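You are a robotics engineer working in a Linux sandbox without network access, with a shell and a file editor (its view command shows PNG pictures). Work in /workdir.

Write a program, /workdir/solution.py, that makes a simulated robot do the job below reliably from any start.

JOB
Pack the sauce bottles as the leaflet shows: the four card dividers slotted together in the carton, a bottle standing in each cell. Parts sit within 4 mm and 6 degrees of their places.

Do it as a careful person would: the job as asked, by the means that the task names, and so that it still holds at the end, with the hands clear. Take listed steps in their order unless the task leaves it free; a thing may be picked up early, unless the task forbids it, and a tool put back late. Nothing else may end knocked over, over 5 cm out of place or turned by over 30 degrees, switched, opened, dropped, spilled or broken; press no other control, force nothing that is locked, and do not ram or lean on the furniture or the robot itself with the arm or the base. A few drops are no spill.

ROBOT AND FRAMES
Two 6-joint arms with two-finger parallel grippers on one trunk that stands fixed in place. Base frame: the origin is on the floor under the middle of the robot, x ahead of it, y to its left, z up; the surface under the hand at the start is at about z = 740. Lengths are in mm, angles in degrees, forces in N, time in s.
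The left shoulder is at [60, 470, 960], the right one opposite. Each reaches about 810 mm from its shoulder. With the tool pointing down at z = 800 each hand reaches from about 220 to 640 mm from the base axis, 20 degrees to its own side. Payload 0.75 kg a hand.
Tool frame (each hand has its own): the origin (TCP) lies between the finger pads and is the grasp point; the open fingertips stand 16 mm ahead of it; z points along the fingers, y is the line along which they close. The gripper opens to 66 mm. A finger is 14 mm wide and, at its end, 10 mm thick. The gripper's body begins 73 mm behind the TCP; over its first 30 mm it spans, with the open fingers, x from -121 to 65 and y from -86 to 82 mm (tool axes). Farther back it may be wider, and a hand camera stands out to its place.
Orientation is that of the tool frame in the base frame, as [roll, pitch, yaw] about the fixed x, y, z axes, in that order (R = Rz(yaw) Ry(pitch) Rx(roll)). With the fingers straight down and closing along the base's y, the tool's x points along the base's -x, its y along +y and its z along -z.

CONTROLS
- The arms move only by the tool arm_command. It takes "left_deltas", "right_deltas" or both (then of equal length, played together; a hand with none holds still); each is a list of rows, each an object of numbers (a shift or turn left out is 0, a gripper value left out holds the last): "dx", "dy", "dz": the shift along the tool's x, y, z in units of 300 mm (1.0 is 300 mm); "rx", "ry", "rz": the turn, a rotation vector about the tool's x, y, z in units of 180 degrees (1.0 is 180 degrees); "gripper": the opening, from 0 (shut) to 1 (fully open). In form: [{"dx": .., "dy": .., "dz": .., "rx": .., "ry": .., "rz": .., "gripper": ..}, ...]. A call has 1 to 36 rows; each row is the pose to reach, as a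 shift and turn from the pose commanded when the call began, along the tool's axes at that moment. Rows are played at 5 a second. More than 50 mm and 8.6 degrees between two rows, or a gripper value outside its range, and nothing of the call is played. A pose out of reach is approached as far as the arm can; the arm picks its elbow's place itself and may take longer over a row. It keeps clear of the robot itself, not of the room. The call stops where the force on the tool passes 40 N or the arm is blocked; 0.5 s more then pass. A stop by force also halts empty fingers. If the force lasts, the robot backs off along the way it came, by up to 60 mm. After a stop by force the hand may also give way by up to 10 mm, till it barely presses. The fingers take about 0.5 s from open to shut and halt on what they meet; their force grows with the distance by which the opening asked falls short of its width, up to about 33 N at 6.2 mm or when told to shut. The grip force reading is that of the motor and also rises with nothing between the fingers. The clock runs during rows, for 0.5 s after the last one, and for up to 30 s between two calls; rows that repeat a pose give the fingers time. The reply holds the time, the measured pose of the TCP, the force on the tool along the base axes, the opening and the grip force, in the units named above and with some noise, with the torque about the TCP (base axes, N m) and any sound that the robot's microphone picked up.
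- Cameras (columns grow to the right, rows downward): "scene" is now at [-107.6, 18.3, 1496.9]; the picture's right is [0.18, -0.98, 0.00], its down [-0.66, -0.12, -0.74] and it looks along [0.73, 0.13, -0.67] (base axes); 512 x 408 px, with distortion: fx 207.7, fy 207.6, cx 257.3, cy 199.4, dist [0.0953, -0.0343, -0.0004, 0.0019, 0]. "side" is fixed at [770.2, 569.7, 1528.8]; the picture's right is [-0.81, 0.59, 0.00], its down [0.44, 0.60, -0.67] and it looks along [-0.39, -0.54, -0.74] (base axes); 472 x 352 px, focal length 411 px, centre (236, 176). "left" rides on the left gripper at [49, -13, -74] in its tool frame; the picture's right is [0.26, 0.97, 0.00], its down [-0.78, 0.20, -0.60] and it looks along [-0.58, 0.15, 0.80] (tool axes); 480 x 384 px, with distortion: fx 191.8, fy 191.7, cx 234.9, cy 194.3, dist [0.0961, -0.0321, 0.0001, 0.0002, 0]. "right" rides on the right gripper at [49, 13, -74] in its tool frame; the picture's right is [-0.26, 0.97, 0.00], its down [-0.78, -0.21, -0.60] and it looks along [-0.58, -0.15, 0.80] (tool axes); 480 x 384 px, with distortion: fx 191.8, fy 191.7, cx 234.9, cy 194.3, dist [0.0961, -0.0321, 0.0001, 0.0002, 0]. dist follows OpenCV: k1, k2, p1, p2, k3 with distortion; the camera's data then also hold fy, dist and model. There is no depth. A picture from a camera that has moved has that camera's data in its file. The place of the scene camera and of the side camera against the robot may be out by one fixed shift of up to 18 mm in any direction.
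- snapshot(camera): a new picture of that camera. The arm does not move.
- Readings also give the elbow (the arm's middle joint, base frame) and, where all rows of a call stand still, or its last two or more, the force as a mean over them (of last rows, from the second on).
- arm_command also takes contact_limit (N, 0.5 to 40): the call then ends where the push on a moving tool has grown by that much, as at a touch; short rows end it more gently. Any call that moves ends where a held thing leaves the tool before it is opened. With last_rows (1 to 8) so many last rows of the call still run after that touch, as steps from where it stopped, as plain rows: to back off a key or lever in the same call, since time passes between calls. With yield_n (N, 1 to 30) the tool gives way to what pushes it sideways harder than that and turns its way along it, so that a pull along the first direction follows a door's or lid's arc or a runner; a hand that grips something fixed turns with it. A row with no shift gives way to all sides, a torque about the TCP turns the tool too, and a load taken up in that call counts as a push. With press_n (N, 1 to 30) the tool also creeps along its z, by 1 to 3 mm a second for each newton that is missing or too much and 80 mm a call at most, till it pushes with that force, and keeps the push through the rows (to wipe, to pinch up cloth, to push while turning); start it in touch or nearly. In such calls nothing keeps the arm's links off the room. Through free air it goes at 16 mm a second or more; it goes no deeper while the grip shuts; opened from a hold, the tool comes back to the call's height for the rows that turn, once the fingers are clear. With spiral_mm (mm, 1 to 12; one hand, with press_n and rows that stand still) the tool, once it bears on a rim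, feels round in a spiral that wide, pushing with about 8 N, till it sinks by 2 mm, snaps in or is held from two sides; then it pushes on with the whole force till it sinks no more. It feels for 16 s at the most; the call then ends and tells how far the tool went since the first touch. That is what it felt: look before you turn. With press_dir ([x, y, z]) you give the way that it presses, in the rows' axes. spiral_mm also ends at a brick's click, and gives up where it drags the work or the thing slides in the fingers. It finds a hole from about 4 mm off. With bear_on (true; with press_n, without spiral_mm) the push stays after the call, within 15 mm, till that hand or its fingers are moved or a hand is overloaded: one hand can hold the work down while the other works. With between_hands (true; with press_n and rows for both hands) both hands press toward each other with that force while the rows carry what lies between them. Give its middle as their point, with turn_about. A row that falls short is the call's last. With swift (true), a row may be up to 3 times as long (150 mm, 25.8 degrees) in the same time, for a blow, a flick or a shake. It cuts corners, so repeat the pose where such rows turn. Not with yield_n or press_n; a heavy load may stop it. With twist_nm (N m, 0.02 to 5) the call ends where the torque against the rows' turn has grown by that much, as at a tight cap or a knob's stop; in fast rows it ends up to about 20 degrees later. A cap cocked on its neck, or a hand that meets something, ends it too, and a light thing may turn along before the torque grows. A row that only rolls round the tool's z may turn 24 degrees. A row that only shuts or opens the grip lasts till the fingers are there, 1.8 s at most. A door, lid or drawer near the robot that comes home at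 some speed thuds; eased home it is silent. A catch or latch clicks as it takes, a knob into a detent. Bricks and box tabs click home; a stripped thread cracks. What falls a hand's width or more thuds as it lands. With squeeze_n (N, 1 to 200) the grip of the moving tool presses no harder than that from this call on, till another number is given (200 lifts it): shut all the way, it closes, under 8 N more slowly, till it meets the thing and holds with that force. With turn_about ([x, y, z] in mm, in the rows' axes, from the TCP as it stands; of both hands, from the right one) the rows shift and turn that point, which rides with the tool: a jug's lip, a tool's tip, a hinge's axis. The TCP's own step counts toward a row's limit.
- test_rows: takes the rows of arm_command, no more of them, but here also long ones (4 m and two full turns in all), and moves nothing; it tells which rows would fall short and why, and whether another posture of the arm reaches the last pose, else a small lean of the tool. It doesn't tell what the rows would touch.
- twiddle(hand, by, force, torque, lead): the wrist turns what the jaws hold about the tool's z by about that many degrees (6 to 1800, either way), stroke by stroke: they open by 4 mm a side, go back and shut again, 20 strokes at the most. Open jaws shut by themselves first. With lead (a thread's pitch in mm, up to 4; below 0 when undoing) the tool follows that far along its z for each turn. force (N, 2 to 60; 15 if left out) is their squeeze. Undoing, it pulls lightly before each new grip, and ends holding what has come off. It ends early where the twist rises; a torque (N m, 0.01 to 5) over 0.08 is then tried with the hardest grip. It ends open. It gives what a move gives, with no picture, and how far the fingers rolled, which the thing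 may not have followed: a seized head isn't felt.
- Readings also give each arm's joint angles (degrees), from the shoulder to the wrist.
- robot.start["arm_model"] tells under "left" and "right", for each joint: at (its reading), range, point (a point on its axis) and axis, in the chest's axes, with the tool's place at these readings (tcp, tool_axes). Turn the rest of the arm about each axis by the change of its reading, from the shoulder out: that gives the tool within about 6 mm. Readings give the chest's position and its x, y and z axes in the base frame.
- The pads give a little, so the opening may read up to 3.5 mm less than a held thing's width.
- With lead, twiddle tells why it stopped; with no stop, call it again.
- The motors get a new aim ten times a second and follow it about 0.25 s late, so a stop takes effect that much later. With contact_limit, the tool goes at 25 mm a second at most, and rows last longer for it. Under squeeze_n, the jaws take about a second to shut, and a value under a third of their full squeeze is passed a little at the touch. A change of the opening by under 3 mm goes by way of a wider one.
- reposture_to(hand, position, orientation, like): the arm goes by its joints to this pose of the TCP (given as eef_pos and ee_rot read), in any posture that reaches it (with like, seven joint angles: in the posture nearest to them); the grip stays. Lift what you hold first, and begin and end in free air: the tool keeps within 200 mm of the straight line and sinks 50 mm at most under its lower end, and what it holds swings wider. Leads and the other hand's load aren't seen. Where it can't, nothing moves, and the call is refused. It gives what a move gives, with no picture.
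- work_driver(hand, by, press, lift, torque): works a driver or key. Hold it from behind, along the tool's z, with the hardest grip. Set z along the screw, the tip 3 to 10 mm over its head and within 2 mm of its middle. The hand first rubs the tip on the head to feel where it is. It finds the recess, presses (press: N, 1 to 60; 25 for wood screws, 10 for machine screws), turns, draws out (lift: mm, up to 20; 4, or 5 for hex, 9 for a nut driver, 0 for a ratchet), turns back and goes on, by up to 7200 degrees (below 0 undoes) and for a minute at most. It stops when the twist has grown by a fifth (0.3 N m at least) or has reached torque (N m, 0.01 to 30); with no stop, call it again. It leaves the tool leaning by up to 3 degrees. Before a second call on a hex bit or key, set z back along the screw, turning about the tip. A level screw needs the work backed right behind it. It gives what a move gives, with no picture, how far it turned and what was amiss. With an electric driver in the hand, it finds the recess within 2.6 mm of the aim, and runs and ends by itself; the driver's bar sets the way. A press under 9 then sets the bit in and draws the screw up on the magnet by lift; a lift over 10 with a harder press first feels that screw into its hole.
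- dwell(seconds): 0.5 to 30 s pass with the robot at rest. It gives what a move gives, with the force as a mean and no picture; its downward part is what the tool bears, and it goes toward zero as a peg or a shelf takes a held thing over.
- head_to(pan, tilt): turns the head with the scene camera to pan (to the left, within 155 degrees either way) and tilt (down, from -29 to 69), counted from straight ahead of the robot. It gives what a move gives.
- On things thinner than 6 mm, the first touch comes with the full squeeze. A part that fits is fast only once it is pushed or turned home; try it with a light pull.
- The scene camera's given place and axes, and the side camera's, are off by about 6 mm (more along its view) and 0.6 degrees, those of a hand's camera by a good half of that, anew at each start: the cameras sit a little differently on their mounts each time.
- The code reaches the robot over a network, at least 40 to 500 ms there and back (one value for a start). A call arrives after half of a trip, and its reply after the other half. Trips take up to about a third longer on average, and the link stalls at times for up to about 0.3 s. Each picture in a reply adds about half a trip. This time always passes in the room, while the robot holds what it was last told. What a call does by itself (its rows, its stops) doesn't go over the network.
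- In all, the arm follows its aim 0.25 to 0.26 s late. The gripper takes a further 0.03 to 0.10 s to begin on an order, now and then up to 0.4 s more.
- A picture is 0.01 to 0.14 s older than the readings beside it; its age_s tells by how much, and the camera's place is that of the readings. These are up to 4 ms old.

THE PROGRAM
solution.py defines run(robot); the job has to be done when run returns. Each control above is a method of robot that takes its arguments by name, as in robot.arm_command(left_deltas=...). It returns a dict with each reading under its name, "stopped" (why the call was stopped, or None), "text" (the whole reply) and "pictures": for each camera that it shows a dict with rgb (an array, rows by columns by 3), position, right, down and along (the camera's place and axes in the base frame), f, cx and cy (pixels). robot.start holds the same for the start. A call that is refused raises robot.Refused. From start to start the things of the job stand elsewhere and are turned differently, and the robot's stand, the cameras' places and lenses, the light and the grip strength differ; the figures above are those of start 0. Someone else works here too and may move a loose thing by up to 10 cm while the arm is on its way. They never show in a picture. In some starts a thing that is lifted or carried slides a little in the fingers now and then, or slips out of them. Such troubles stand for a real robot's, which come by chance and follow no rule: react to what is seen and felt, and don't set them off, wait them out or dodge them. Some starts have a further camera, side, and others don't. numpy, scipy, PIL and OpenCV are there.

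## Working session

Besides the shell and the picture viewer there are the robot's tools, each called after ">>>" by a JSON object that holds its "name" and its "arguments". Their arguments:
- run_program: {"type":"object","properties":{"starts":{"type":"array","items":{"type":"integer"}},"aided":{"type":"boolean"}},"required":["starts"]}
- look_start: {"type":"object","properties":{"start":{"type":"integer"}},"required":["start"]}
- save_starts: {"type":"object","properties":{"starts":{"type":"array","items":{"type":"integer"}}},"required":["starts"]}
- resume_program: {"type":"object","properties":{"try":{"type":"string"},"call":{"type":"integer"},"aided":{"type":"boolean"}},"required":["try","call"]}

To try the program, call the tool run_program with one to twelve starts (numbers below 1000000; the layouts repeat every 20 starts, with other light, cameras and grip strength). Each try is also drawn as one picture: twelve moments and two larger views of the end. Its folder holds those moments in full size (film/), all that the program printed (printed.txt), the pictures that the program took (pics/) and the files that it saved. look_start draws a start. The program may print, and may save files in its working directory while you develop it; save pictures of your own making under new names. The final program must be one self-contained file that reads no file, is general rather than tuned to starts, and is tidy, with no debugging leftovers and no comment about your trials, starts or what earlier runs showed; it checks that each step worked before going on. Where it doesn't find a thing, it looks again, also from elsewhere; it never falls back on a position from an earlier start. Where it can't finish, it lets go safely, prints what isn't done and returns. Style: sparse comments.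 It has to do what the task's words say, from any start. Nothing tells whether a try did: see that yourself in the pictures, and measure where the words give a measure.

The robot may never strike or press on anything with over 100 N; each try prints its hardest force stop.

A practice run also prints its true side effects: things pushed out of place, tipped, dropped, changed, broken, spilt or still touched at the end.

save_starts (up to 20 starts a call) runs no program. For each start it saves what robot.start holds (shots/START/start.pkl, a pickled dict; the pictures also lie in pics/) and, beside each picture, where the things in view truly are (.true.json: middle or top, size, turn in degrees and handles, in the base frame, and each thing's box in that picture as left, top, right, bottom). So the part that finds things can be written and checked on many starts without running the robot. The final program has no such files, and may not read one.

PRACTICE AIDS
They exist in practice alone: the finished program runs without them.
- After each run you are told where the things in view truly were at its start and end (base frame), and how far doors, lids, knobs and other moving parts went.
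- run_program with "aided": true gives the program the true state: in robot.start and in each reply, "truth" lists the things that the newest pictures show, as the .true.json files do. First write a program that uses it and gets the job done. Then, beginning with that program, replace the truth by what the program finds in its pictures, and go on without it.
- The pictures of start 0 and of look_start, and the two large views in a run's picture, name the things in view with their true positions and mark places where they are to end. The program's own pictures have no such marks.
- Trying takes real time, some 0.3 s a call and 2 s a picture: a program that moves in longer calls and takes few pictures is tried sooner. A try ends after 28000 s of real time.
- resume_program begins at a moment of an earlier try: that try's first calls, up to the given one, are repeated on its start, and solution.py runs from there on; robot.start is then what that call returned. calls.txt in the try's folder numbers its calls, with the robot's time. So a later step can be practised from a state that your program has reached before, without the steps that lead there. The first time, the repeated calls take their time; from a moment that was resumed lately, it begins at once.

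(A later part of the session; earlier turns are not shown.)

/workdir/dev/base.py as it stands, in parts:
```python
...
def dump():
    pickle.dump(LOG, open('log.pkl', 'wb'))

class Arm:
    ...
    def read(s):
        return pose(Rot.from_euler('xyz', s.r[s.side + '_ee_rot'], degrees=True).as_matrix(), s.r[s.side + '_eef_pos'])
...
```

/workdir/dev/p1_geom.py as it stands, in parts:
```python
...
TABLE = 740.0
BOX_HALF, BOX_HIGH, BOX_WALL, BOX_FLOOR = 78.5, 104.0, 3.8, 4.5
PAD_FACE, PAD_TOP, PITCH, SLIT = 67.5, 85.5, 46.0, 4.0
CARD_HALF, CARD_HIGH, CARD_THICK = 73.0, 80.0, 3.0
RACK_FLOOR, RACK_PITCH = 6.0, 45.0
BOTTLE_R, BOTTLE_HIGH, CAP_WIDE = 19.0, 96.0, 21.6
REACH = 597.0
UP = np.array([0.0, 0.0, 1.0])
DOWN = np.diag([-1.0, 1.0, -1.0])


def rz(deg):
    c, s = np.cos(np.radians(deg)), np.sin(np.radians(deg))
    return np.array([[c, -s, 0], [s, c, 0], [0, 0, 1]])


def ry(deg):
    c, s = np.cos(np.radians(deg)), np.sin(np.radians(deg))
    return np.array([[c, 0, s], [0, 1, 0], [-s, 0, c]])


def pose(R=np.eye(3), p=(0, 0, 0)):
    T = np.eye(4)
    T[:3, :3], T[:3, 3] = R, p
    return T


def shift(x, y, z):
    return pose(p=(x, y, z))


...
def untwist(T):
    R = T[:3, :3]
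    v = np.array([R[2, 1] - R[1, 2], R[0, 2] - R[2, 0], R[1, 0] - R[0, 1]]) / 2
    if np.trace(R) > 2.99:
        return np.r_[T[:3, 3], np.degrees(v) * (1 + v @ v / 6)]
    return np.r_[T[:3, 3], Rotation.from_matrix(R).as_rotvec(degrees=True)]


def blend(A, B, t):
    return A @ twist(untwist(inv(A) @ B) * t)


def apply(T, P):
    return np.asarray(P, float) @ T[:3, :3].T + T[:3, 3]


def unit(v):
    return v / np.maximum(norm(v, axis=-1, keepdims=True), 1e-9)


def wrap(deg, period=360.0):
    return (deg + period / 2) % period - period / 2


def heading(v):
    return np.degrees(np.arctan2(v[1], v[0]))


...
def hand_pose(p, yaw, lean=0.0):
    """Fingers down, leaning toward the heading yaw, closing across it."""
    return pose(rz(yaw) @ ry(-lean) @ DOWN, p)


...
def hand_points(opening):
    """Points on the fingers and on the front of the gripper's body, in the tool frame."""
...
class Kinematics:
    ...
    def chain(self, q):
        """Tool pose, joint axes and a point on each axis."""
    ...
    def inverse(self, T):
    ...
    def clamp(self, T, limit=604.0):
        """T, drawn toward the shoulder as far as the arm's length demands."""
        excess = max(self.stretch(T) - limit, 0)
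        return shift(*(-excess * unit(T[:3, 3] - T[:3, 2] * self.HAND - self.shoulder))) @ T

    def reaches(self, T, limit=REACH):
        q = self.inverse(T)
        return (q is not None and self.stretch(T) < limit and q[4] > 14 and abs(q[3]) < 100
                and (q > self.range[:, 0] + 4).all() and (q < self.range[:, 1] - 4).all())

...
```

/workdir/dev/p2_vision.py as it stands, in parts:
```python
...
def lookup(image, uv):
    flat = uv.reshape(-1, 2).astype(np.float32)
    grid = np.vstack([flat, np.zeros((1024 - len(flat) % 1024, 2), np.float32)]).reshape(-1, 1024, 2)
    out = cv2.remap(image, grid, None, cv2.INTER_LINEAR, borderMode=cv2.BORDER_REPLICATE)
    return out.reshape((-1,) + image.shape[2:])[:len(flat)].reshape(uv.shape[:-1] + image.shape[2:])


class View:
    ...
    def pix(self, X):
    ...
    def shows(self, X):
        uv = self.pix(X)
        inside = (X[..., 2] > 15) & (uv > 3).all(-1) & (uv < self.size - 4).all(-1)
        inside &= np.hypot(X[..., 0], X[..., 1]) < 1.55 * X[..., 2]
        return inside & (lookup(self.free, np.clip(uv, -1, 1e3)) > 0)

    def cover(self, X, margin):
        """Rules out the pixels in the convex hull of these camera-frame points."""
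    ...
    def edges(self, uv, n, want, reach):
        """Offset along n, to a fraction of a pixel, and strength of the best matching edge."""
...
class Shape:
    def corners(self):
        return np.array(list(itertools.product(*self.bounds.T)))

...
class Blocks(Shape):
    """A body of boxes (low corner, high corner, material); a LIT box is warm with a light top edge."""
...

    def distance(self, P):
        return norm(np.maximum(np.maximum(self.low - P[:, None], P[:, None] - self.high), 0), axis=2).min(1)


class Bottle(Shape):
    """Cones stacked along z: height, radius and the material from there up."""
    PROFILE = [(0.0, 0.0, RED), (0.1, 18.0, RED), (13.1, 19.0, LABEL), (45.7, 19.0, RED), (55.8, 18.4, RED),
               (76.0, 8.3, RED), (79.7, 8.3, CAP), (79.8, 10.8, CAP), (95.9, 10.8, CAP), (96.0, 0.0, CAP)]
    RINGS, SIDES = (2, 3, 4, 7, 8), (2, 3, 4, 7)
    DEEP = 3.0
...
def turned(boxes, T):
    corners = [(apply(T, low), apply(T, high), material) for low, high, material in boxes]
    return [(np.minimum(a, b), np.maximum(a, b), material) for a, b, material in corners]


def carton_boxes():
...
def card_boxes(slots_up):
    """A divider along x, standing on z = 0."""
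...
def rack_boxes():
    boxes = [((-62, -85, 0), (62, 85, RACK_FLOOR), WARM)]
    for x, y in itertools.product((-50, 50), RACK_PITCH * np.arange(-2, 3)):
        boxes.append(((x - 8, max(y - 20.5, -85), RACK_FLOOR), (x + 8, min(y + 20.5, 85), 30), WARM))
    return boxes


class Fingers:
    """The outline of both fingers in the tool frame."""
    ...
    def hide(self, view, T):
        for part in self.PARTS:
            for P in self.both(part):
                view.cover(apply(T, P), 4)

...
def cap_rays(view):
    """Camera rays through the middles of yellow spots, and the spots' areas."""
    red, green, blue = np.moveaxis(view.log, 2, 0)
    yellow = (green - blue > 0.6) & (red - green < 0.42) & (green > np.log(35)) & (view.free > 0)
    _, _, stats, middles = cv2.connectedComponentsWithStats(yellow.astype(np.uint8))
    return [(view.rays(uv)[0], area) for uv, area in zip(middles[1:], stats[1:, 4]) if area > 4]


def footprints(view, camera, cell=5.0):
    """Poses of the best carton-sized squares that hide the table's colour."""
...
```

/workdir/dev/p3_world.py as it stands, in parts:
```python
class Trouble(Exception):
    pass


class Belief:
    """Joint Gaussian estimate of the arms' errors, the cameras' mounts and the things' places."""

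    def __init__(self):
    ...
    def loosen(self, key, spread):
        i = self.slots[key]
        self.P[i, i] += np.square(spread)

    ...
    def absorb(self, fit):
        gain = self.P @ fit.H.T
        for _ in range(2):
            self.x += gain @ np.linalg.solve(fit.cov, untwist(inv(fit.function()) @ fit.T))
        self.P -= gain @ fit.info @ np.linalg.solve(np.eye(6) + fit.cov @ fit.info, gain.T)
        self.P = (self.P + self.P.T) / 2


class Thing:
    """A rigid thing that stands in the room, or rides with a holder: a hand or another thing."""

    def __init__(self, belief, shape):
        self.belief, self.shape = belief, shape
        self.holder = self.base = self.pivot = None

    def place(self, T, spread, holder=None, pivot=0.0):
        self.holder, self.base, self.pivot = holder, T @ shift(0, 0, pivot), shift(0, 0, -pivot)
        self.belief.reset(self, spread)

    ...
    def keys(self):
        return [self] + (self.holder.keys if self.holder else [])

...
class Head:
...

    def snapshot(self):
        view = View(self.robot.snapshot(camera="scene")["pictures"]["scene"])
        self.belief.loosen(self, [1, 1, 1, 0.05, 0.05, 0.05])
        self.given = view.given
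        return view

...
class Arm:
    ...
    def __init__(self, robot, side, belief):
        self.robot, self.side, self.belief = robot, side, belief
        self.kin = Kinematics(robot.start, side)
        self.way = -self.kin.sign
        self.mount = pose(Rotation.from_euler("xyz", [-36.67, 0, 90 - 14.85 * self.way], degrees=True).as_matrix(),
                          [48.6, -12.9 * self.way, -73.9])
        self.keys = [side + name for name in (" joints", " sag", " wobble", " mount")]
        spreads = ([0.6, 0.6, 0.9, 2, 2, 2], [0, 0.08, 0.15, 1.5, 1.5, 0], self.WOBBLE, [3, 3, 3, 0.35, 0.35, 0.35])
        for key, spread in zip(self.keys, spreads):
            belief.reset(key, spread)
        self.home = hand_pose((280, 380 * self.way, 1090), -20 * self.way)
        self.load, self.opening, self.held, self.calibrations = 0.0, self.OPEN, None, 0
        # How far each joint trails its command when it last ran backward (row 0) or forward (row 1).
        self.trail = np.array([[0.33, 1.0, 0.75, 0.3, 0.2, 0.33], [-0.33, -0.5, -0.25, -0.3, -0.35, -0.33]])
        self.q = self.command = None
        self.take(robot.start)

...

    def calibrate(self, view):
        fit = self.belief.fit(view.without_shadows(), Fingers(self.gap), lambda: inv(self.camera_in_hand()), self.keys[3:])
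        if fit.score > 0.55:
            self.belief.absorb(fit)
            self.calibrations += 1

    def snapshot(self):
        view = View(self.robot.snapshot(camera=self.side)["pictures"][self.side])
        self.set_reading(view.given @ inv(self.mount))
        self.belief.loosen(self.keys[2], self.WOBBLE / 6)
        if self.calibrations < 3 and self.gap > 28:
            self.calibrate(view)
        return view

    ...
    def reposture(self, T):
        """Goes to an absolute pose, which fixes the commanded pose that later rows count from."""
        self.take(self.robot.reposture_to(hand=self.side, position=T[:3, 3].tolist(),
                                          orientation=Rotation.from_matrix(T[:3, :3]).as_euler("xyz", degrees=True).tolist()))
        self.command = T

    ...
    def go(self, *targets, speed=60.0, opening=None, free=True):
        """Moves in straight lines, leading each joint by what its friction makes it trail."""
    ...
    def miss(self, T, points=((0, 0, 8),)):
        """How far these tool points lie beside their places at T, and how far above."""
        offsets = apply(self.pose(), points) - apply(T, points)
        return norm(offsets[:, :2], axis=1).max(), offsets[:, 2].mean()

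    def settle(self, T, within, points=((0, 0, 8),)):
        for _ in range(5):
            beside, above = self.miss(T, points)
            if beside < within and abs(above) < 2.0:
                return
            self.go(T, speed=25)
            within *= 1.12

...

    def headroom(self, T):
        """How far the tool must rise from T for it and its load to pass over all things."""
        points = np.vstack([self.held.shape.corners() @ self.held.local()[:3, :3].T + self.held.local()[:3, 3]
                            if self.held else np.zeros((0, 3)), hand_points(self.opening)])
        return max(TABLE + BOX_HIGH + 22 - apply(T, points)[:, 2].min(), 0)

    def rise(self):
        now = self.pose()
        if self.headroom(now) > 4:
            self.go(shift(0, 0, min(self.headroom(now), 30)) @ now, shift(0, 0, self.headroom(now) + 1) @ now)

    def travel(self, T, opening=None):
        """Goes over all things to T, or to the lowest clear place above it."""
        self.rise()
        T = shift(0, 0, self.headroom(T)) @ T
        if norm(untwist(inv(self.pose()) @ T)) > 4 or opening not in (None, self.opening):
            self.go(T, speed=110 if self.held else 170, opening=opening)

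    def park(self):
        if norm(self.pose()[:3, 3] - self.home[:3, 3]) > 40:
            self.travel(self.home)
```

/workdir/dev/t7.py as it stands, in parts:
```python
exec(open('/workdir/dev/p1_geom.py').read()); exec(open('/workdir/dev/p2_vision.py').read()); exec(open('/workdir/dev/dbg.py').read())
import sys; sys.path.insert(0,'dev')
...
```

View /workdir/pics/v.png

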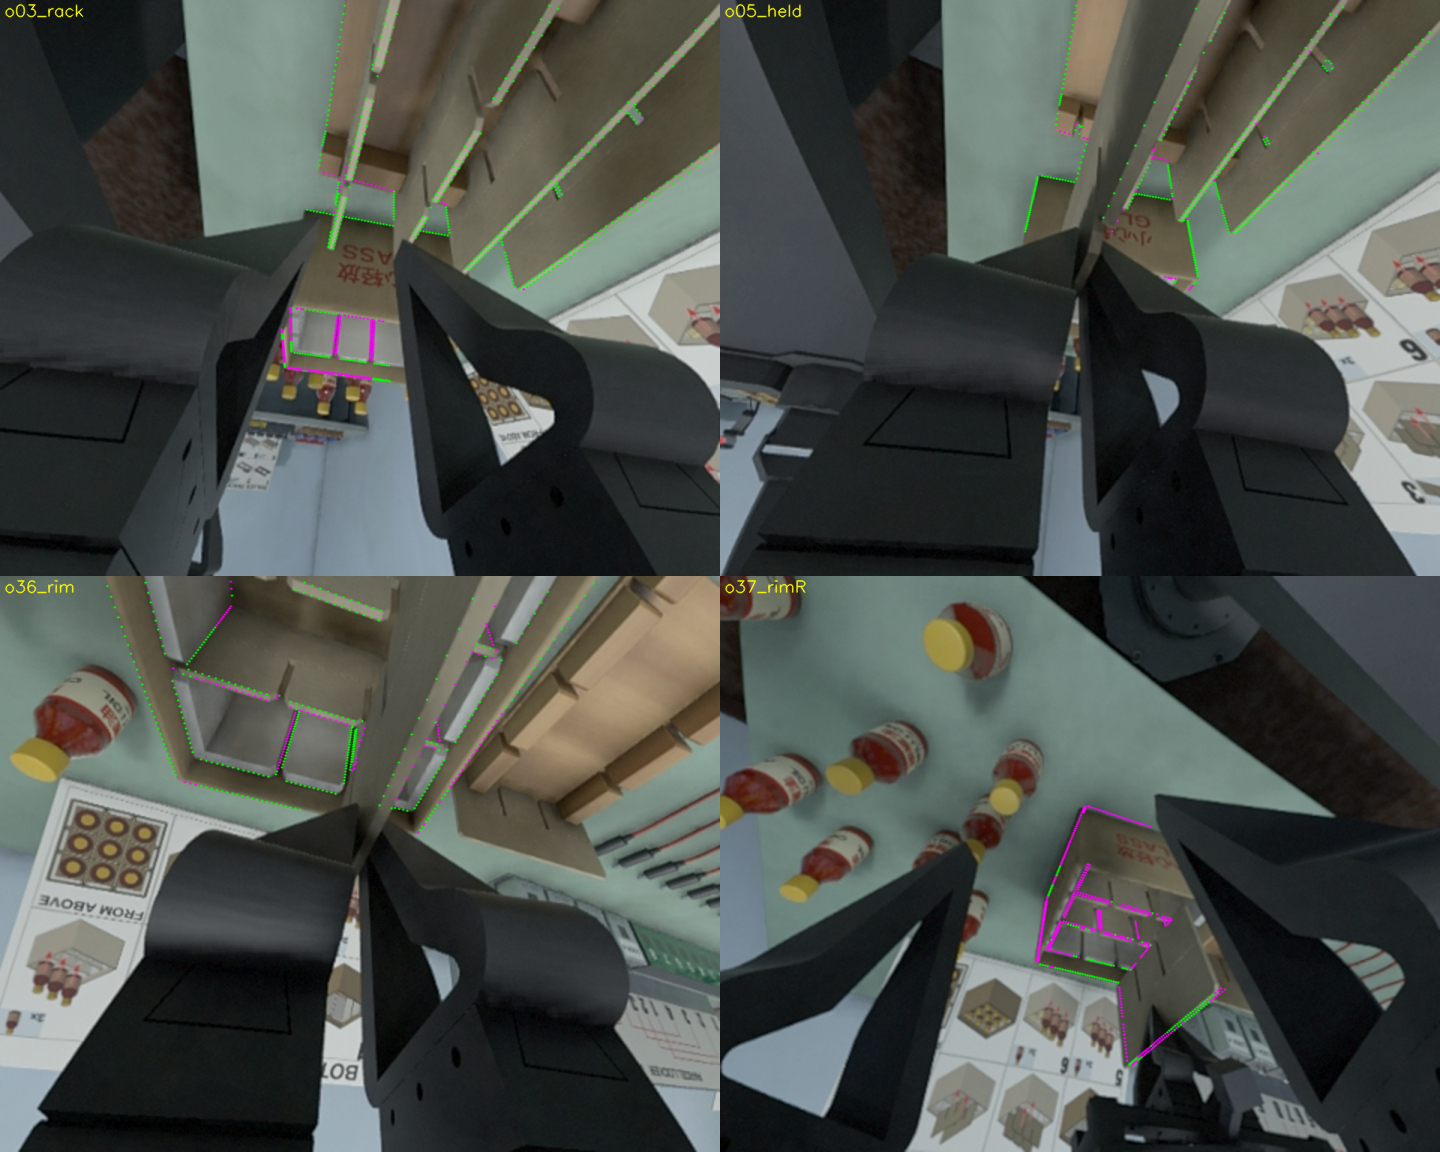

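```bash
cd /workdir; cat > dev/p4_scene.py <<'E'


PLACES = [shift(0, (k - 1.5) * RACK_PITCH, RACK_FLOOR) for k in range(4)]
SLOTS = [pose(rz(yaw), (x * PITCH, y * PITCH, BOX_FLOOR)) for x, y, yaw in ((0.5, 0, -90), (-0.5, 0, -90), (0, 0.5, 0), (0, -0.5, 0))]
CELLS = [shift(x * PITCH, y * PITCH, BOX_FLOOR) for x in (1, 0, -1) for y in (1, 0, -1)]


def standing(p, yaw=0.0):
    return pose(rz(yaw), (p[0], p[1], TABLE))


def beside(T, P):
    """How far these points lie from the carton's footprint at T."""
    return norm(np.maximum(np.abs(apply(inv(T), P)[..., :2]) - BOX_HALF, 0), axis=-1)


class Scene:
    """Where the carton, the rack, the dividers and the bottles are, as the cameras show them."""
    FRESH = [20, 20, 0.3, 0.1, 0.1, 6]

    def __init__(self, belief, arms):
        self.belief, self.arms = belief, arms
        self.carton, self.rack = Thing(belief, "carton"), Thing(belief, "rack")
        self.stock, self.slots_up, self.seated = [0, 1, 2, 3], None, []
        self.card, self.bottles, self.packed = None, [], {}
        self.rebuild()

    def rebuild(self):
        ups = (0, 1) if self.slots_up is None else self.slots_up
        self.rack.shape = Blocks(rack_boxes() + [box for k in self.stock for box in turned(card_boxes(k in ups), PLACES[k])])
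        self.carton.shape = Blocks(carton_boxes() + [box for k in self.seated for box in turned(card_boxes(k < 2), SLOTS[k])])

    def things(self):
        return [thing for thing in [self.carton, self.rack, self.card] + self.bottles if thing and thing.base is not None]

    def loose(self):
        return [bottle for bottle in self.bottles if not bottle.holder]

    def clearance(self, T, opening, but=None):
        P = apply(T, hand_points(opening))
        return min(thing.distance(P).min() for thing in self.things() if thing is not but and norm(thing.at - T[:3, 3]) < 280)

    def view(self, eye):
        view = eye.snapshot()
        view.eye, back = eye, inv(eye.camera())
        for arm in self.arms:
            Fingers(arm.gap).hide(view, back @ arm.pose())
            for part in arm.body() if arm is not eye else ():
                view.cover(apply(back, part), 2)
        return view

    def measure(self, view, thing):
        eye = view.eye
        others = [(other.shape, inv(eye.camera()) @ other.pose()) for other in self.things() if other is not thing]
        return self.belief.fit(view, thing.shape, lambda: inv(eye.camera()) @ thing.pose(), eye.keys + thing.keys, others)

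    def track(self, view, thing, need=0.5):
        """True where the thing shows at or near its place, False where it doesn't, None where that place is hidden."""
        fit = self.measure(view, thing)
        if fit.count < 20:
            return None
        if fit.score < 0.7:
            saved = self.belief.P.copy()
            self.belief.loosen(thing, thing.roam())
            wide = self.measure(view, thing)
            if wide.score > max(fit.score + 0.1, need):
                fit = wide
            else:
                self.belief.P = saved
        if fit.score > need:
            self.belief.absorb(fit)
        return fit.score > need

    def look(self, eye, *things):
        view = self.view(eye)
        for thing in things:
            if not self.track(view, thing):
                raise Trouble("the %s isn't where it was" % thing.name)
        return view

    def find_box(self, view, thing):
        """Looks for the carton or the rack at its last place, then all over the table."""
        last = None if thing.base is None else thing.pose()
        if last is not None:
            self.belief.loosen(thing, [1, 1, 0, 0, 0, 0.5])
            if self.track(view, thing, 0.55):
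                return True
        period = 90 if thing is self.carton else 180
        usual = thing.yaw if last is not None else 0 if thing is self.carton else -50
        seeds = [standing(T[:3, 3], usual + wrap(heading(T[:3, 0]) + turn - usual, period))
                 for T in footprints(view, view.eye.camera()) for turn in range(0, period, 90)]
        if last is not None:
            seeds += [shift(x, y, 0) @ last for x, y in itertools.product((-80, -40, 0, 40, 80), repeat=2)]
        best, best_score = last, 0.55
        for T in seeds:
            thing.place(T, self.FRESH)
            fit = self.measure(view, thing)
            if fit.count > 40 and fit.score > best_score:
                best, best_score = T, fit.score
            if best_score > 0.7:
                break
        if best is None:
            thing.base = None
            return False
        thing.place(best, self.FRESH)
        return bool(self.track(view, thing, 0.55))

    def find_bottles(self, view):
        """Confirms or forgets the known bottles on the table and adds new ones."""
        for bottle in self.loose():
            self.belief.loosen(bottle, [0.5, 0.5, 0, 0, 0, 0])
            if self.track(view, bottle, 0.45) is False:
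                self.bottles.remove(bottle)
        camera = view.eye.camera()
        for ray, _ in sorted(cap_rays(view), key=lambda cap: -cap[1]):
            ray = camera[:3, :3] @ unit(ray)
            p = camera[:3, 3] + ray * (TABLE + 90 - camera[2, 3]) / min(ray[2], -1e-3)
            if ray[2] > -0.3 or norm(p[:2] - (450, 0)) > 560 or any(norm(p[:2] - other.at[:2]) < 30 for other in self.bottles):
                continue
            if self.carton.base is not None and beside(self.carton.pose(), p) < 5:
                continue
            bottle = Thing(self.belief, "bottle", Bottle())
            bottle.place(standing(p), [7, 7, 0.3, 0.1, 0.1, 0])
            fit = self.measure(view, bottle)
            if fit.count > 20 and fit.score > 0.52:
                self.belief.absorb(fit)
                self.bottles.append(bottle)

    def read_slots(self, view):
        """Tells the dividers that stand with their slots up by the notches in their top edges."""
        depth = []
        for T in PLACES:
            x = np.arange(-45, 45.1, 0.5)
            X = apply(inv(view.eye.camera()) @ self.rack.pose() @ T, np.c_[x, 0 * x, 0 * x + CARD_HIGH])
            level = lookup(view.log, view.pix(X)).mean(1)
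            dips = (ndimage.median_filter(level, 41) - level) * view.shows(X)
            depth.append(sum(dips[np.abs(x - middle) < 4].max() for middle in (-PITCH / 2, PITCH / 2)))
        order = np.argsort(depth)
        if depth[order[2]] > depth[order[1]] + 0.08:
            self.slots_up = order[2:].tolist()
            self.rebuild()
        return depth
E
cat > dev/p5_task.py <<'E'


CARD_GRIP, BOTTLE_GRIP = 72.0, 91.0
CARD_LEANS, BOTTLE_LEANS = (20, 25, 30), (16, 22, 10, 28, 35)


def card_grip(lean):
    return hand_pose((0, 0, CARD_GRIP), 0, lean) @ shift(0, 0, -6)


def bottle_grip(lean):
    return hand_pose((0, 0, BOTTLE_GRIP), 0, lean) @ shift(0, 0, -8)


def spans(arm, T, lift, limit=REACH):
    return arm.kin.reaches(T, limit) and arm.kin.reaches(shift(0, 0, lift) @ T, limit)


def facing(arm, p, turn=0.0):
    """An upright frame at p whose x points away from the arm's shoulder."""
    return pose(rz(heading(p - arm.kin.shoulder) + turn), p)


def bottle_leans(arm, p, lift, leans=BOTTLE_LEANS):
    return [lean for lean in leans if spans(arm, facing(arm, p) @ bottle_grip(lean), lift)]


class Packer:
    def __init__(self, robot):
        self.robot, self.belief = robot, Belief()
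        self.head = Head(robot, self.belief)
        self.left, self.right = self.arms = [Arm(robot, side, self.belief) for side in ("left", "right")]
        self.scene = Scene(self.belief, self.arms)
        self.carton, self.rack = self.scene.carton, self.scene.rack
        self.surveyed, self.done, self.ground = False, False, None

    def prepare(self):
        for arm in self.arms:
            arm.calibrate(View(self.robot.start["pictures"][arm.side]))
        for arm in self.arms:
            arm.reposture(arm.home)

    def use(self, arm):
        for other in self.arms:
            if other is not arm:
                other.park()

    def views(self):
        self.use(None)
        yield self.scene.view(self.head)
        for arm, x, y in ((self.right, 380, -220), (self.left, 400, 170), (self.right, 540, -170), (self.left, 520, 60)):
            if not arm.held:
                self.use(arm)
                arm.travel(arm.viewpoint(facing(arm, np.array([x, y, TABLE + 50])), 15, 330), arm.OPEN)
                yield self.scene.view(arm)

    def survey(self):
        scene = self.scene
        missing = [self.carton] + [self.rack] * bool(scene.stock)
        for view in self.views():
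            missing = [thing for thing in missing if not scene.find_box(view, thing)]
            scene.find_bottles(view)
            if not missing and len(scene.bottles) >= len(CELLS):
                break
        if missing:
            raise Trouble("the %s is not to be seen" % missing[0].name)
        if self.ground is None:
            self.ground = np.array([thing.at[:2] + 20 * np.array(way) for thing in scene.things()
                                    for way in itertools.product((-1, 1), repeat=2)])
        self.surveyed = True

    def close_in(self, arm, at, opening, look):
        """Comes down on a grip from above, looking on the way, and shuts the fingers."""
        arm.travel(at(60), opening)
        look(True)
        arm.go(at(28))
        look(False)
        arm.settle(at(28), 2.5)
        arm.go(at(0), speed=40)
        if arm.miss(at(0))[1] > 6:
            raise Trouble("the fingers have landed on something")
        arm.settle(at(0), 1.2)
        arm.grip(0)

    def lower(self, arm, at, heights, feet):
        """Lowers a held thing in steps, unless it comes to rest on something on the way."""
        for height in heights:
            arm.go(at(height), speed=35, free=False)
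            if arm.miss(at(height), feet)[1] > 5:
                return False
        return True

    def insert(self, arm, frame, feet, heights, within, eyes):
        """Lines the held thing up over its place in the carton, lowers it and lets go."""
        thing = arm.held

        def at(height):
            return shift(0, 0, height) @ frame() @ inv(thing.local())

        def look(eyes):
            arm.check_hold()
            self.belief.loosen(thing, [0.7, 0, 0.7, 0.2, 1, 0])
            for eye in eyes:
                self.scene.track(self.scene.look(eye, self.carton), thing, 0.4)

        arm.travel(at(112))
        look(eyes)
        for _ in range(4):
            arm.go(at(heights[0]), speed=40)
            look(eyes)
            arm.settle(at(heights[0]), within, apply(thing.local(), feet))
            reached = self.lower(arm, at, heights[1:], apply(thing.local(), feet))
            self.belief.loosen(self.carton, [1, 1, 0, 0, 0, 0.5])
            if reached:
                arm.check_hold()
                return
        raise Trouble("the %s doesn't go in" % thing.name)

    # Dividers

    def slot_leans(self, site, k, limit=REACH):
        return [lean for lean in CARD_LEANS if spans(self.left, site @ SLOTS[k] @ card_grip(lean), 95, limit)]

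    def watch(self):
        """Puts the right hand's camera where it sees the dividers go in."""
        site, arm = self.carton.pose(), self.right
        busy = np.vstack([apply(site @ shift(0, 0, height) @ slot @ card_grip(25), HAND_HULL)
                          for slot in SLOTS for height in (0, 60, 125)])
        for distance, lean, turn in itertools.product(range(320, 500, 30), (40, 48), (50, 60, 40)):
            T = arm.viewpoint(site @ pose(rz(turn), (0, 0, 110)), lean, distance)
            if arm.kin.reaches(T) and cdist(apply(T, HAND_HULL), busy).min() > 45:
                arm.travel(T, arm.OPEN)
                return [arm]
        arm.park()
        return []

    def take_card(self):
        scene, arm = self.scene, self.left
        if scene.slots_up is None:
            for distance in (190, 160, 230):
                arm.travel(arm.kin.clamp(arm.viewpoint(self.rack.pose() @ shift(0, 0, 86), 20, distance), REACH), arm.OPEN)
                scene.read_slots(scene.look(arm, self.rack))
                if scene.slots_up is not None:
                    break
            else:
                raise Trouble("the dividers' slots are not to be seen")
        slot = len(scene.seated)
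        k = next((k for k in scene.stock if (k in scene.slots_up) == (slot < 2)), None)
        if k is None:
            raise Failure("a divider is missing")
        leans = self.slot_leans(self.carton.pose(), slot)
        lean = next((lean for lean in leans if spans(arm, self.rack.pose() @ PLACES[k] @ card_grip(lean), 70)), leans[-1])
        card = Thing(self.belief, "divider", Blocks(card_boxes(slot < 2)))
        card.place(PLACES[k], [1.5, 0.3, 0.2, 0.5, 0.2, 0.3], self.rack)

        def at(height):
            return shift(0, 0, height) @ card.pose() @ card_grip(lean)

        def look(first):
            scene.look(arm, self.rack)

        self.close_in(arm, at, 28, look)
        if not 0.8 < arm.gap < 4.5:
            raise Trouble("the fingers hold no divider")
        start = at(0)
        arm.hold(card, card.pose(), CARD_GRIP, 0.01)
        scene.card = card
        scene.stock.remove(k)
        scene.rebuild()
        arm.go(shift(0, 0, 35) @ start, speed=45)
        arm.rise()

    def put_card(self):
        scene, arm, card = self.scene, self.left, self.scene.card
        slot = len(scene.seated)
        eyes = self.watch() + [arm]
        feet = [(-CARD_HALF, 0, 0), (CARD_HALF, 0, 0)]
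        self.insert(arm, lambda: self.carton.pose() @ SLOTS[slot], feet, (90, 72, 50, 30, 10, 1), 0.8, eyes)
        arm.release(12, 60)
        card.place(SLOTS[slot], [1.5, 0.7, 5, 1, 2, 0.5], self.carton)
        for eye in eyes:
            scene.track(scene.look(eye, self.carton), card)
        scene.card = None
        scene.seated.append(slot)
        scene.rebuild()

    # The carton's site

    def wall_grips(self, arm, site):
        """Pinches on the carton's rim with which this arm can draw it to the site."""
        now, options = self.carton.pose(), []
        for lean, side, way, along in itertools.product((15, 25, 33), range(4), (90, -90), (0, -35, 35)):
            grip = pose(rz(90 * side)) @ hand_pose((BOX_HALF - BOX_WALL / 2, along, BOX_HIGH - 3), way, lean) @ shift(0, 0, -8)
            if spans(arm, now @ grip, 30) and spans(arm, site @ grip, 30):
                turn = abs(arm.kin.inverse(now @ grip)[5])
                room = min(self.scene.clearance(blend(now, site, t) @ grip, 22, None if t == 0 else self.carton) for t in (0, 0.5, 1))
                if turn < 110 and room > 2.5:
                    options.append((lean + 0.3 * abs(along) + 0.15 * turn, arm, grip))
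        return options

    def in_the_way(self, site, P):
        """How near each point comes to the carton on its way to the site."""
        return np.min([beside(blend(self.carton.pose(), site, t), P) for t in np.linspace(0, 1, 7)], 0)

    def choose_site(self):
        """The nearest site with a clear way at which the left arm reaches all slots."""
        now, bottles = self.carton.pose(), self.scene.loose()
        edge = np.linspace(-1, 1, 15)
        rack = apply(self.rack.pose(), [(CARD_HALF * u, 85 * v, 0) for a in edge for b in (-1, 1) for u, v in ((a, b), (b, a))])
        P = np.vstack([rack] + [bottle.at for bottle in bottles])
        room = np.minimum(np.r_[[12] * len(rack), [BOTTLE_R + 12] * len(bottles)], beside(now, P) - 1)
        sites = []
        for dx, dy, yaw in itertools.product(range(-180, 31, 15), range(-45, 181, 15), (self.carton.yaw, 0, -10, -20)):
            site = standing(now[:3, 3] + (dx, dy, 0), yaw)
            if site[0, 3] > self.ground[:, 0].min() + 70 and all(25 in self.slot_leans(site, k, REACH - 5) for k in range(4)):
                near = self.in_the_way(site, P) < room
                if not near[:len(rack)].any():
                    blocking = list(itertools.compress(bottles, near[len(rack):]))
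                    sites.append((np.hypot(dx, dy) + 2 * abs(yaw - self.carton.yaw) + 150 * len(blocking), site, blocking))
        for _, site, blocking in sorted(sites, key=lambda entry: entry[0]):
            grips = self.wall_grips(self.left, site) + self.wall_grips(self.right, site)
            if grips:
                return (site, blocking) + min(grips, key=lambda entry: entry[0])[1:]
        raise Failure("the carton can't be brought within reach")

    def draw_carton(self):
        scene = self.scene
        site, blocking, arm, grip = self.choose_site()
        if blocking:
            return self.move_bottle(blocking[0], lambda p: self.in_the_way(site, p) > BOTTLE_R + 30)
        self.use(arm)

        def look(first):
            view = scene.look(arm, self.carton)
            if first:
                scene.find_bottles(view)

        self.close_in(arm, lambda height: shift(0, 0, height) @ self.carton.pose() @ grip, 22, look)
        if not 1.5 < arm.gap < 13:
            raise Trouble("the fingers have missed the carton's wall")
        grip = inv(self.carton.pose()) @ arm.pose()
        arm.go(shift(0, 0, 2) @ site @ grip, speed=30, free=False)
        arm.go(site @ grip, speed=30, free=False)
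        reached = arm.pose() @ inv(grip)
        self.carton.place(standing(reached[:3, 3], heading(reached[:3, 0])), [5, 5, 0.3, 0.1, 0.1, 3])
        arm.release(16, 60)
        scene.look(arm, self.carton)
        self.use(None)

    # Bottles

    def stance(self, arm, p, grip, lift, opening, but):
        """The turn about the upright at p that leaves the hand the most room."""
        turns = [turn for turn in (0, -20, 20, -40, 40, -60, 60) if spans(arm, facing(arm, p, turn) @ grip, lift)] or [0]
        return max(turns, key=lambda turn: min(self.scene.clearance(facing(arm, p, turn) @ grip, opening, but), 7) - 0.02 * abs(turn))

    def take_bottle(self, arm, bottle, lean):
        scene = self.scene
        self.use(arm)
        turn = self.stance(arm, bottle.at, bottle_grip(lean), 50, 42, bottle)

        def at(height):
            return shift(0, 0, height) @ facing(arm, bottle.at, turn) @ bottle_grip(lean)

        def look(first):
            scene.look(arm, bottle)

        self.close_in(arm, at, 42, look)
        if not CAP_WIDE - 4.5 < arm.gap < CAP_WIDE + 2:
            raise Trouble("the fingers hold no bottle")
        start = at(0)
        arm.hold(bottle, facing(arm, bottle.at, turn), BOTTLE_GRIP, 0.12)
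        arm.go(shift(0, 0, 40) @ start, speed=50)
        arm.rise()

    def free_spots(self):
        """Clear places on the part of the table where the things stood, the roomiest first."""
        spots = np.array([(x, y, TABLE) for x in range(260, 560, 12) for y in range(-380, 250, 12)], float)
        spots = spots[Delaunay(self.ground).find_simplex(spots[:, :2]) >= 0]
        room = np.min([thing.distance(spots + (0, 0, 20)) for thing in self.scene.things() if not thing.holder], 0)
        return [spots[i] for i in np.argsort(-np.minimum(room, 70), kind="stable") if room[i] > BOTTLE_R + 18]

    def set_down(self, arm, spot):
        scene, bottle = self.scene, arm.held
        turn = self.stance(arm, spot, inv(bottle.local()), 50, 34, bottle)

        def at(height):
            return shift(0, 0, height) @ facing(arm, spot, turn) @ inv(bottle.local())

        arm.travel(at(125))
        view = scene.view(arm)
        scene.find_bottles(view)
        scene.track(view, self.carton)
        scene.track(view, bottle, 0.4)
        if min(thing.distance(np.array([spot + (0, 0, 20)]))[0] for thing in scene.things() if thing is not bottle) < BOTTLE_R + 8:
            raise Trouble("the place for the bottle is taken")
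        feet = apply(bottle.local(), [(0, 0, 0)])
        if not self.lower(arm, at, (100, 70, 30, 12), feet):
            raise Trouble("the bottle has come down on something")
        arm.check_hold()
        for height in (3, -1, -4, -7):
            arm.go(at(height), speed=20, free=False)
            above = arm.miss(at(height), feet)[1]
            if above > 3.5:
                arm.go(at(height + above - 1), speed=20, free=False)
                break
        arm.release(34, 50)
        bottle.place(standing(spot), [4, 4, 0.3, 0.1, 0.1, 0])
        scene.look(arm, bottle)

    def move_bottle(self, bottle, suits):
        """Stands a bottle at a free spot that suits."""
        grips = [(arm, lean) for lean in BOTTLE_LEANS + (41,) for arm in self.arms if bottle_leans(arm, bottle.at, 30, [lean])]
        for spot in filter(suits, self.free_spots()):
            for arm, lean in grips:
                if bottle_leans(arm, spot, 100, [lean]):
                    self.take_bottle(arm, bottle, lean)
                    return self.set_down(arm, spot)
        raise Failure("a bottle is out of reach")

    def cell_leans(self, arm, cell):
        return bottle_leans(arm, (self.carton.pose() @ CELLS[cell])[:3, 3], 100)

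    def fetch_bottle(self):
        """Takes the bottle for the next cell, from a pairing that leaves every later cell one within reach."""
        cells, bottles = [k for k in range(len(CELLS)) if k not in self.scene.packed], self.scene.loose()
        if not bottles:
            raise Trouble("no bottle is left in sight")
        cells = cells[:len(bottles)]
        cost, ways = np.full((len(cells), len(bottles)), 500.0), {}
        for arm in self.arms:
            at_cells, at_bottles = [self.cell_leans(arm, k) for k in cells], [bottle_leans(arm, b.at, 50) for b in bottles]
            for i, j in np.ndindex(cost.shape):
                for lean in set(at_cells[i]) & set(at_bottles[j]):
                    effort = 0.1 * (lean - 16) ** 2 + 8 * (arm is self.left)
                    if effort < cost[i, j]:
                        cost[i, j], ways[i, j] = effort, (arm, lean)
        j = linear_sum_assignment(cost)[1][0]
        if (0, j) in ways:
            return self.take_bottle(ways[0, j][0], bottles[j], ways[0, j][1])
        self.move_bottle(bottles[j], lambda p: any(set(bottle_leans(arm, p, 100)) & set(self.cell_leans(arm, cells[0])) for arm in self.arms))

    def put_bottle(self, arm):
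        scene, bottle = self.scene, arm.held
        cell = min(set(range(len(CELLS))) - set(scene.packed))

        def middle():
            return (self.carton.pose() @ CELLS[cell])[:3, 3]

        grip = inv(bottle.local())
        if len(scene.seated) < len(SLOTS) or not spans(arm, facing(arm, middle()) @ grip, 95, REACH + 5):
            spot = next((p for p in self.free_spots() if spans(arm, facing(arm, p) @ grip, 100)), None)
            if spot is None:
                raise Failure("there is no room to put a bottle down")
            return self.set_down(arm, spot)
        self.use(arm)
        turn = self.stance(arm, middle(), shift(0, 0, 3) @ grip, 97, 27, bottle)
        self.insert(arm, lambda: facing(arm, middle(), turn), [(0, 0, 0)], (92, 70, 35, 12, 1.5), 1.0, [arm])
        arm.release(27, 55)
        bottle.place(CELLS[cell], [1.5, 1.5, 2, 1, 1, 0], self.carton)
        scene.packed[cell] = bottle
        scene.track(scene.look(arm, self.carton), bottle)

    def inspect(self):
        self.done = True

    def step(self):
        scene = self.scene
        holder = next((arm for arm in self.arms if arm.held), None)
        if not self.surveyed:
            self.survey()
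        elif scene.card:
            self.put_card()
        elif holder:
            self.put_bottle(holder)
        elif len(scene.seated) < len(SLOTS):
            if all(self.slot_leans(self.carton.pose(), k) for k in range(len(scene.seated), len(SLOTS))):
                self.take_card()
            else:
                self.draw_carton()
        elif len(scene.packed) < len(CELLS):
            self.fetch_bottle()
        else:
            self.inspect()

    def recover(self):
        self.surveyed = False
        for arm in self.arms:
            if arm.held and not arm.holds():
                if arm.held is self.scene.card:
                    self.scene.card = None
                else:
                    self.scene.bottles.remove(arm.held)
                arm.held, arm.load = None, 0.0
            if not arm.held and arm.opening == 0:
                arm.grip(round(arm.gap) + 10)
            arm.rise()

    def work(self):
        self.prepare()
        troubles, troubled = 0, False
        for _ in range(150):
            try:
                if troubled:
                    troubled = False
                    self.recover()
                self.step()
            except (Trouble, self.robot.Refused) as trouble:
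                print("Looking again: %s." % trouble)
                troubles, troubled = troubles + 1, True
            except Failure as failure:
                print("Giving up: %s." % failure)
                break
            if self.done or troubles > 8:
                break
        self.use(None)
        print("done" if self.done else "not done")


def run(robot):
    Packer(robot).work()
E
python - <<'E'
import re
p='/workdir/dev/p3_world.py'; s=open(p).read()
s=s.replace('''class Trouble(Exception):
    pass
''','''class Trouble(Exception):
    """A step went wrong and may be tried again."""


class Failure(Exception):
    """The job can't be finished."""
''')
s=s.replace('''    def __init__(self, belief, shape):
        self.belief, self.shape = belief, shape
''','''    def __init__(self, belief, name, shape=None):
        self.belief, self.name, self.shape = belief, name, shape
''')
s=s.replace('''    def distance(self, P):
        return self.shape.distance(apply(inv(self.pose()), P))
''','''    def distance(self, P):
        return self.shape.distance(apply(inv(self.pose()), P))

    def roam(self):
        """How far it may have strayed unseen."""
        if isinstance(self.holder, Arm):
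            return [4, 0.3, 4, 1, 5, 1]
        return [2, 2, 5, 2, 2, 1] if self.holder else [6, 6, 0, 0, 0, 3]
''')
s=s.replace('''    def snapshot(self):
        view = View(self.robot.snapshot(camera="scene")''','''    def snapshot(self):
        self.robot.head_to(pan=0, tilt=52)
        view = View(self.robot.snapshot(camera="scene")''')
s=s.replace('''    def calibrate(self, view):''','''    def viewpoint(self, target, lean, distance):
        """The pose that shows the target frame's origin beyond the fingers, seen along its heading."""
        T = hand_pose((0, 0, 0), heading(target[:3, 0]), lean)
        return shift(*(target[:3, 3] - apply(T @ self.mount, distance * unit(np.array([0, -0.54, 1]))))) @ T

    def body(self):
        """Convex sets of points that wrap the hand, the forearm and the upper arm."""
        shoulder, elbow, wrist = self.kin.chain(self.q)[2][1:4]
        cube = np.array(list(itertools.product((-45, 45), repeat=3)))
        return [apply(self.pose(), HAND_HULL), np.vstack([wrist + cube, elbow + cube]), np.vstack([elbow + cube, shoulder + cube])]

    def calibrate(self, view):''')
s=s.replace('''    def headroom(self, T):''','''    def hold(self, thing, T, height, load):
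        """The fingers centre and square what they grip: only its place in their plane is free."""
        local = inv(self.pose()) @ T @ shift(0, 0, height)
        local = pose(ry(heading(local[[2, 0], 2])), local[:3, 3] * (1, 0, 1)) @ shift(0, 0, -height)
        thing.place(local, [1.5, 0.4, 1.2, 0.8, 1.5, 0.6], self, height)
        self.held, self.load, self.held_gap = thing, load, self.gap

    def holds(self):
        return self.gap > 0.55 * self.held_gap

    def check_hold(self):
        if not self.holds():
            raise Trouble("the %s has slipped out of the fingers" % self.held.name)

    def release(self, opening, lift):
        self.grip(opening)
        self.held, self.load = None, 0.0
        now = self.pose()
        self.go(shift(0, 0, 20) @ now, shift(0, 0, lift) @ now)

    def headroom(self, T):''')
s=s.replace('''        self.load, self.opening, self.held, self.calibrations = 0.0, self.OPEN, None, 0
''','''        self.load, self.opening, self.held, self.held_gap, self.calibrations = 0.0, self.OPEN, None, 0.0, 0
''')
s=s.replace('''        points = np.vstack([self.held.shape.corners() @ self.held.local()[:3, :3].T + self.held.local()[:3, 3]
                            if self.held else np.zeros((0, 3)), hand_points(self.opening)])
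''','''        points = apply(self.held.local(), self.held.shape.corners()) if self.held else hand_points(self.opening)
''')
open(p,'w').write(s)
p='/workdir/dev/p1_geom.py'; s=open(p).read()
s=s.replace('''DOWN = np.diag([-1.0, 1.0, -1.0])
''','''DOWN = np.diag([-1.0, 1.0, -1.0])
HAND_HULL = np.array(list(itertools.product(np.linspace(-121, 65, 7), np.linspace(-86, 86, 7), (-73, -110, -150)))
                     + list(itertools.product((-45, 0, 45), (-45, 0, 45), (-190, -230))))
''')
open(p,'w').write(s)
E
cat > dev/hooks.py <<'E'


# ---- development hooks ----
import pickle, time, traceback
np.set_printoptions(precision=2, suppress=True, linewidth=170)
LOG, VIEWS, NCALL, TRUTH = [], [], [0], [None]
def overlay(view, fits, scale=2, gamma=.7):
    im = cv2.resize((255 * (view.rgb[..., ::-1] / 255.) ** gamma).astype(np.uint8), None, fx=scale, fy=scale, interpolation=cv2.INTER_CUBIC)
    m = cv2.resize(view.free, None, fx=scale, fy=scale, interpolation=cv2.INTER_NEAREST)
    cv2.drawContours(im, cv2.findContours(1 - m, cv2.RETR_LIST, cv2.CHAIN_APPROX_SIMPLE)[0], -1, (255, 120, 0), 1)
    for f in fits:
        if not hasattr(f, 'points'): continue
        uv = (view.pix(apply(f.T, f.points)) + .5) * scale - .5
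        for p, w in zip(uv, f.support):
            cv2.circle(im, tuple(np.round(p * 16).astype(int).tolist()), 14, (0, 255, 0) if w > .4 else (255, 0, 255), -1, cv2.LINE_AA, 4)
    return im
class Rec:
    def __init__(s, robot): s.r = robot; s.start = robot.start; s.Refused = robot.Refused; LOG.append(('start', {}, robot.start))
    def __getattr__(s, name):
        def f(**kw):
            try: r = getattr(s.r, name)(**kw)
            except s.Refused as e:
                LOG.append((name, kw, {'refused': str(e)})); print('REFUSED', name, e); raise
            LOG.append((name, kw, r)); NCALL[0] += 1; s.last = r
            if r.get('stopped'): print('STOP', NCALL[0], r['stopped'])
            return r
        return f
def flush():
    while VIEWS:
        n, v = VIEWS.pop()
        cv2.imwrite('o%03d_%s.jpg' % (n, getattr(v.eye, 'side', 'scene')), overlay(v, list(v.fits.values())), [1, 88])
def hook(cls, name):
    def deco(f):
        old = getattr(cls, name)
        setattr(cls, name, lambda *a, **k: f(old, *a, **k))
    return deco
@hook(Scene, 'view')
def _(old, s, eye):
    flush(); v = old(s, eye); v.fits = {}; VIEWS.append((NCALL[0], v)); print(' [%d] view %s' % (NCALL[0], getattr(eye, 'side', 'scene'))); return v
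@hook(Scene, 'measure')
def _(old, s, view, thing):
    f = old(s, view, thing); view.fits[thing] = f
    print('     %-8s %s sc %.2f n %3d d' % (thing.name, thing.at.round(), f.score, f.count), untwist(inv(f.guess) @ f.T).round(1))
    return f
@hook(Scene, 'read_slots')
def _(old, s, view):
    d = old(s, view); print('  slots', d, s.slots_up); return d
@hook(Arm, 'calibrate')
def _(old, s, view):
    old(s, view); print('  mount', s.side, s.calibrations, s.belief[s.keys[3]])
@hook(Arm, 'go')
def _(old, s, *T, **k):
    old(s, *T, **k)
    pts = apply(s.held.local(), [(0, 0, 0)]) if s.held else np.array([(0, 0, 8)])
    m = (apply(s.pose(), pts) - apply(T[-1], pts))[0]
    print(' [%d] %s go %s miss %s %.1fdeg gap %.1f F %s' % (NCALL[0], s.side[0], apply(T[-1], pts)[0].round(), m.round(1), norm(untwist(inv(T[-1]) @ s.pose())[3:]), s.gap, np.round(s.robot.last[s.side + '_force'])))
@hook(Arm, 'grip')
def _(old, s, o, **k):
    old(s, o, **k); print(' [%d] %s grip %s gap %.1f' % (NCALL[0], s.side[0], o, s.gap))
for _n in ('survey', 'take_card', 'put_card', 'draw_carton', 'take_bottle', 'set_down', 'put_bottle', 'inspect', 'recover'):
    def _mk(n):
        @hook(Packer, n)
        def _(old, s, *a):
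            print('==', n, [getattr(x, 'side', None) or (x.at.round() if isinstance(x, Thing) else x) for x in a], 't=%.0f' % s.robot.last['time_s'])
            r = old(s, *a)
            if n == 'put_card': print('   trail', s.left.trail.round(2).tolist())
            return r
    _mk(_n)
_run = run
def run(robot):
    try: _run(Rec(robot))
    except Exception: traceback.print_exc(file=__import__('sys').stdout)
    finally:
        flush(); pickle.dump(LOG, open('log.pkl', 'wb'))
E
cat > dev/build.sh <<'E'
#!/bin/bash
cd /workdir/dev
cat p1_geom.py p2_vision.py p3_world.py p4_scene.py p5_task.py > ../clean.py
if [ "$1" = final ]; then cp ../clean.py ../solution.py; else cat ../clean.py hooks.py > ../solution.py; fi
cd ..; python -m py_compile solution.py && wc -l solution.py
E
chmod +x dev/build.sh; tail -c 200 dev/p1_geom.py | cat -A | tail -3; head -3 dev/p2_vision.py; tail -2 dev/p2_vision.py | cat -A; head -2 dev/p3_world.py; dev/build.sh
```

```text
        return torque$
$
$
# Colour steps across an edge, as weights on log RGB, and which of them parts two materials.
WARMER = np.array([1.0, 0.0, -1.0]) / 0.25
BRIGHTER = np.ones(3) / 3 / 0.22
        merit[:, np.hypot(x - x[i, j], y - y[i, j]) < 110] = 0$
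    return found$
class Trouble(Exception):
    """A step went wrong and may be tried again."""
1474 solution.py
```

```bash
cd /workdir; sed -i '1i\\n' dev/p3_world.py; head -4 dev/p3_world.py; dev/build.sh
```

```text
class Trouble(Exception):
    """A step went wrong and may be tried again."""
1476 solution.py
```

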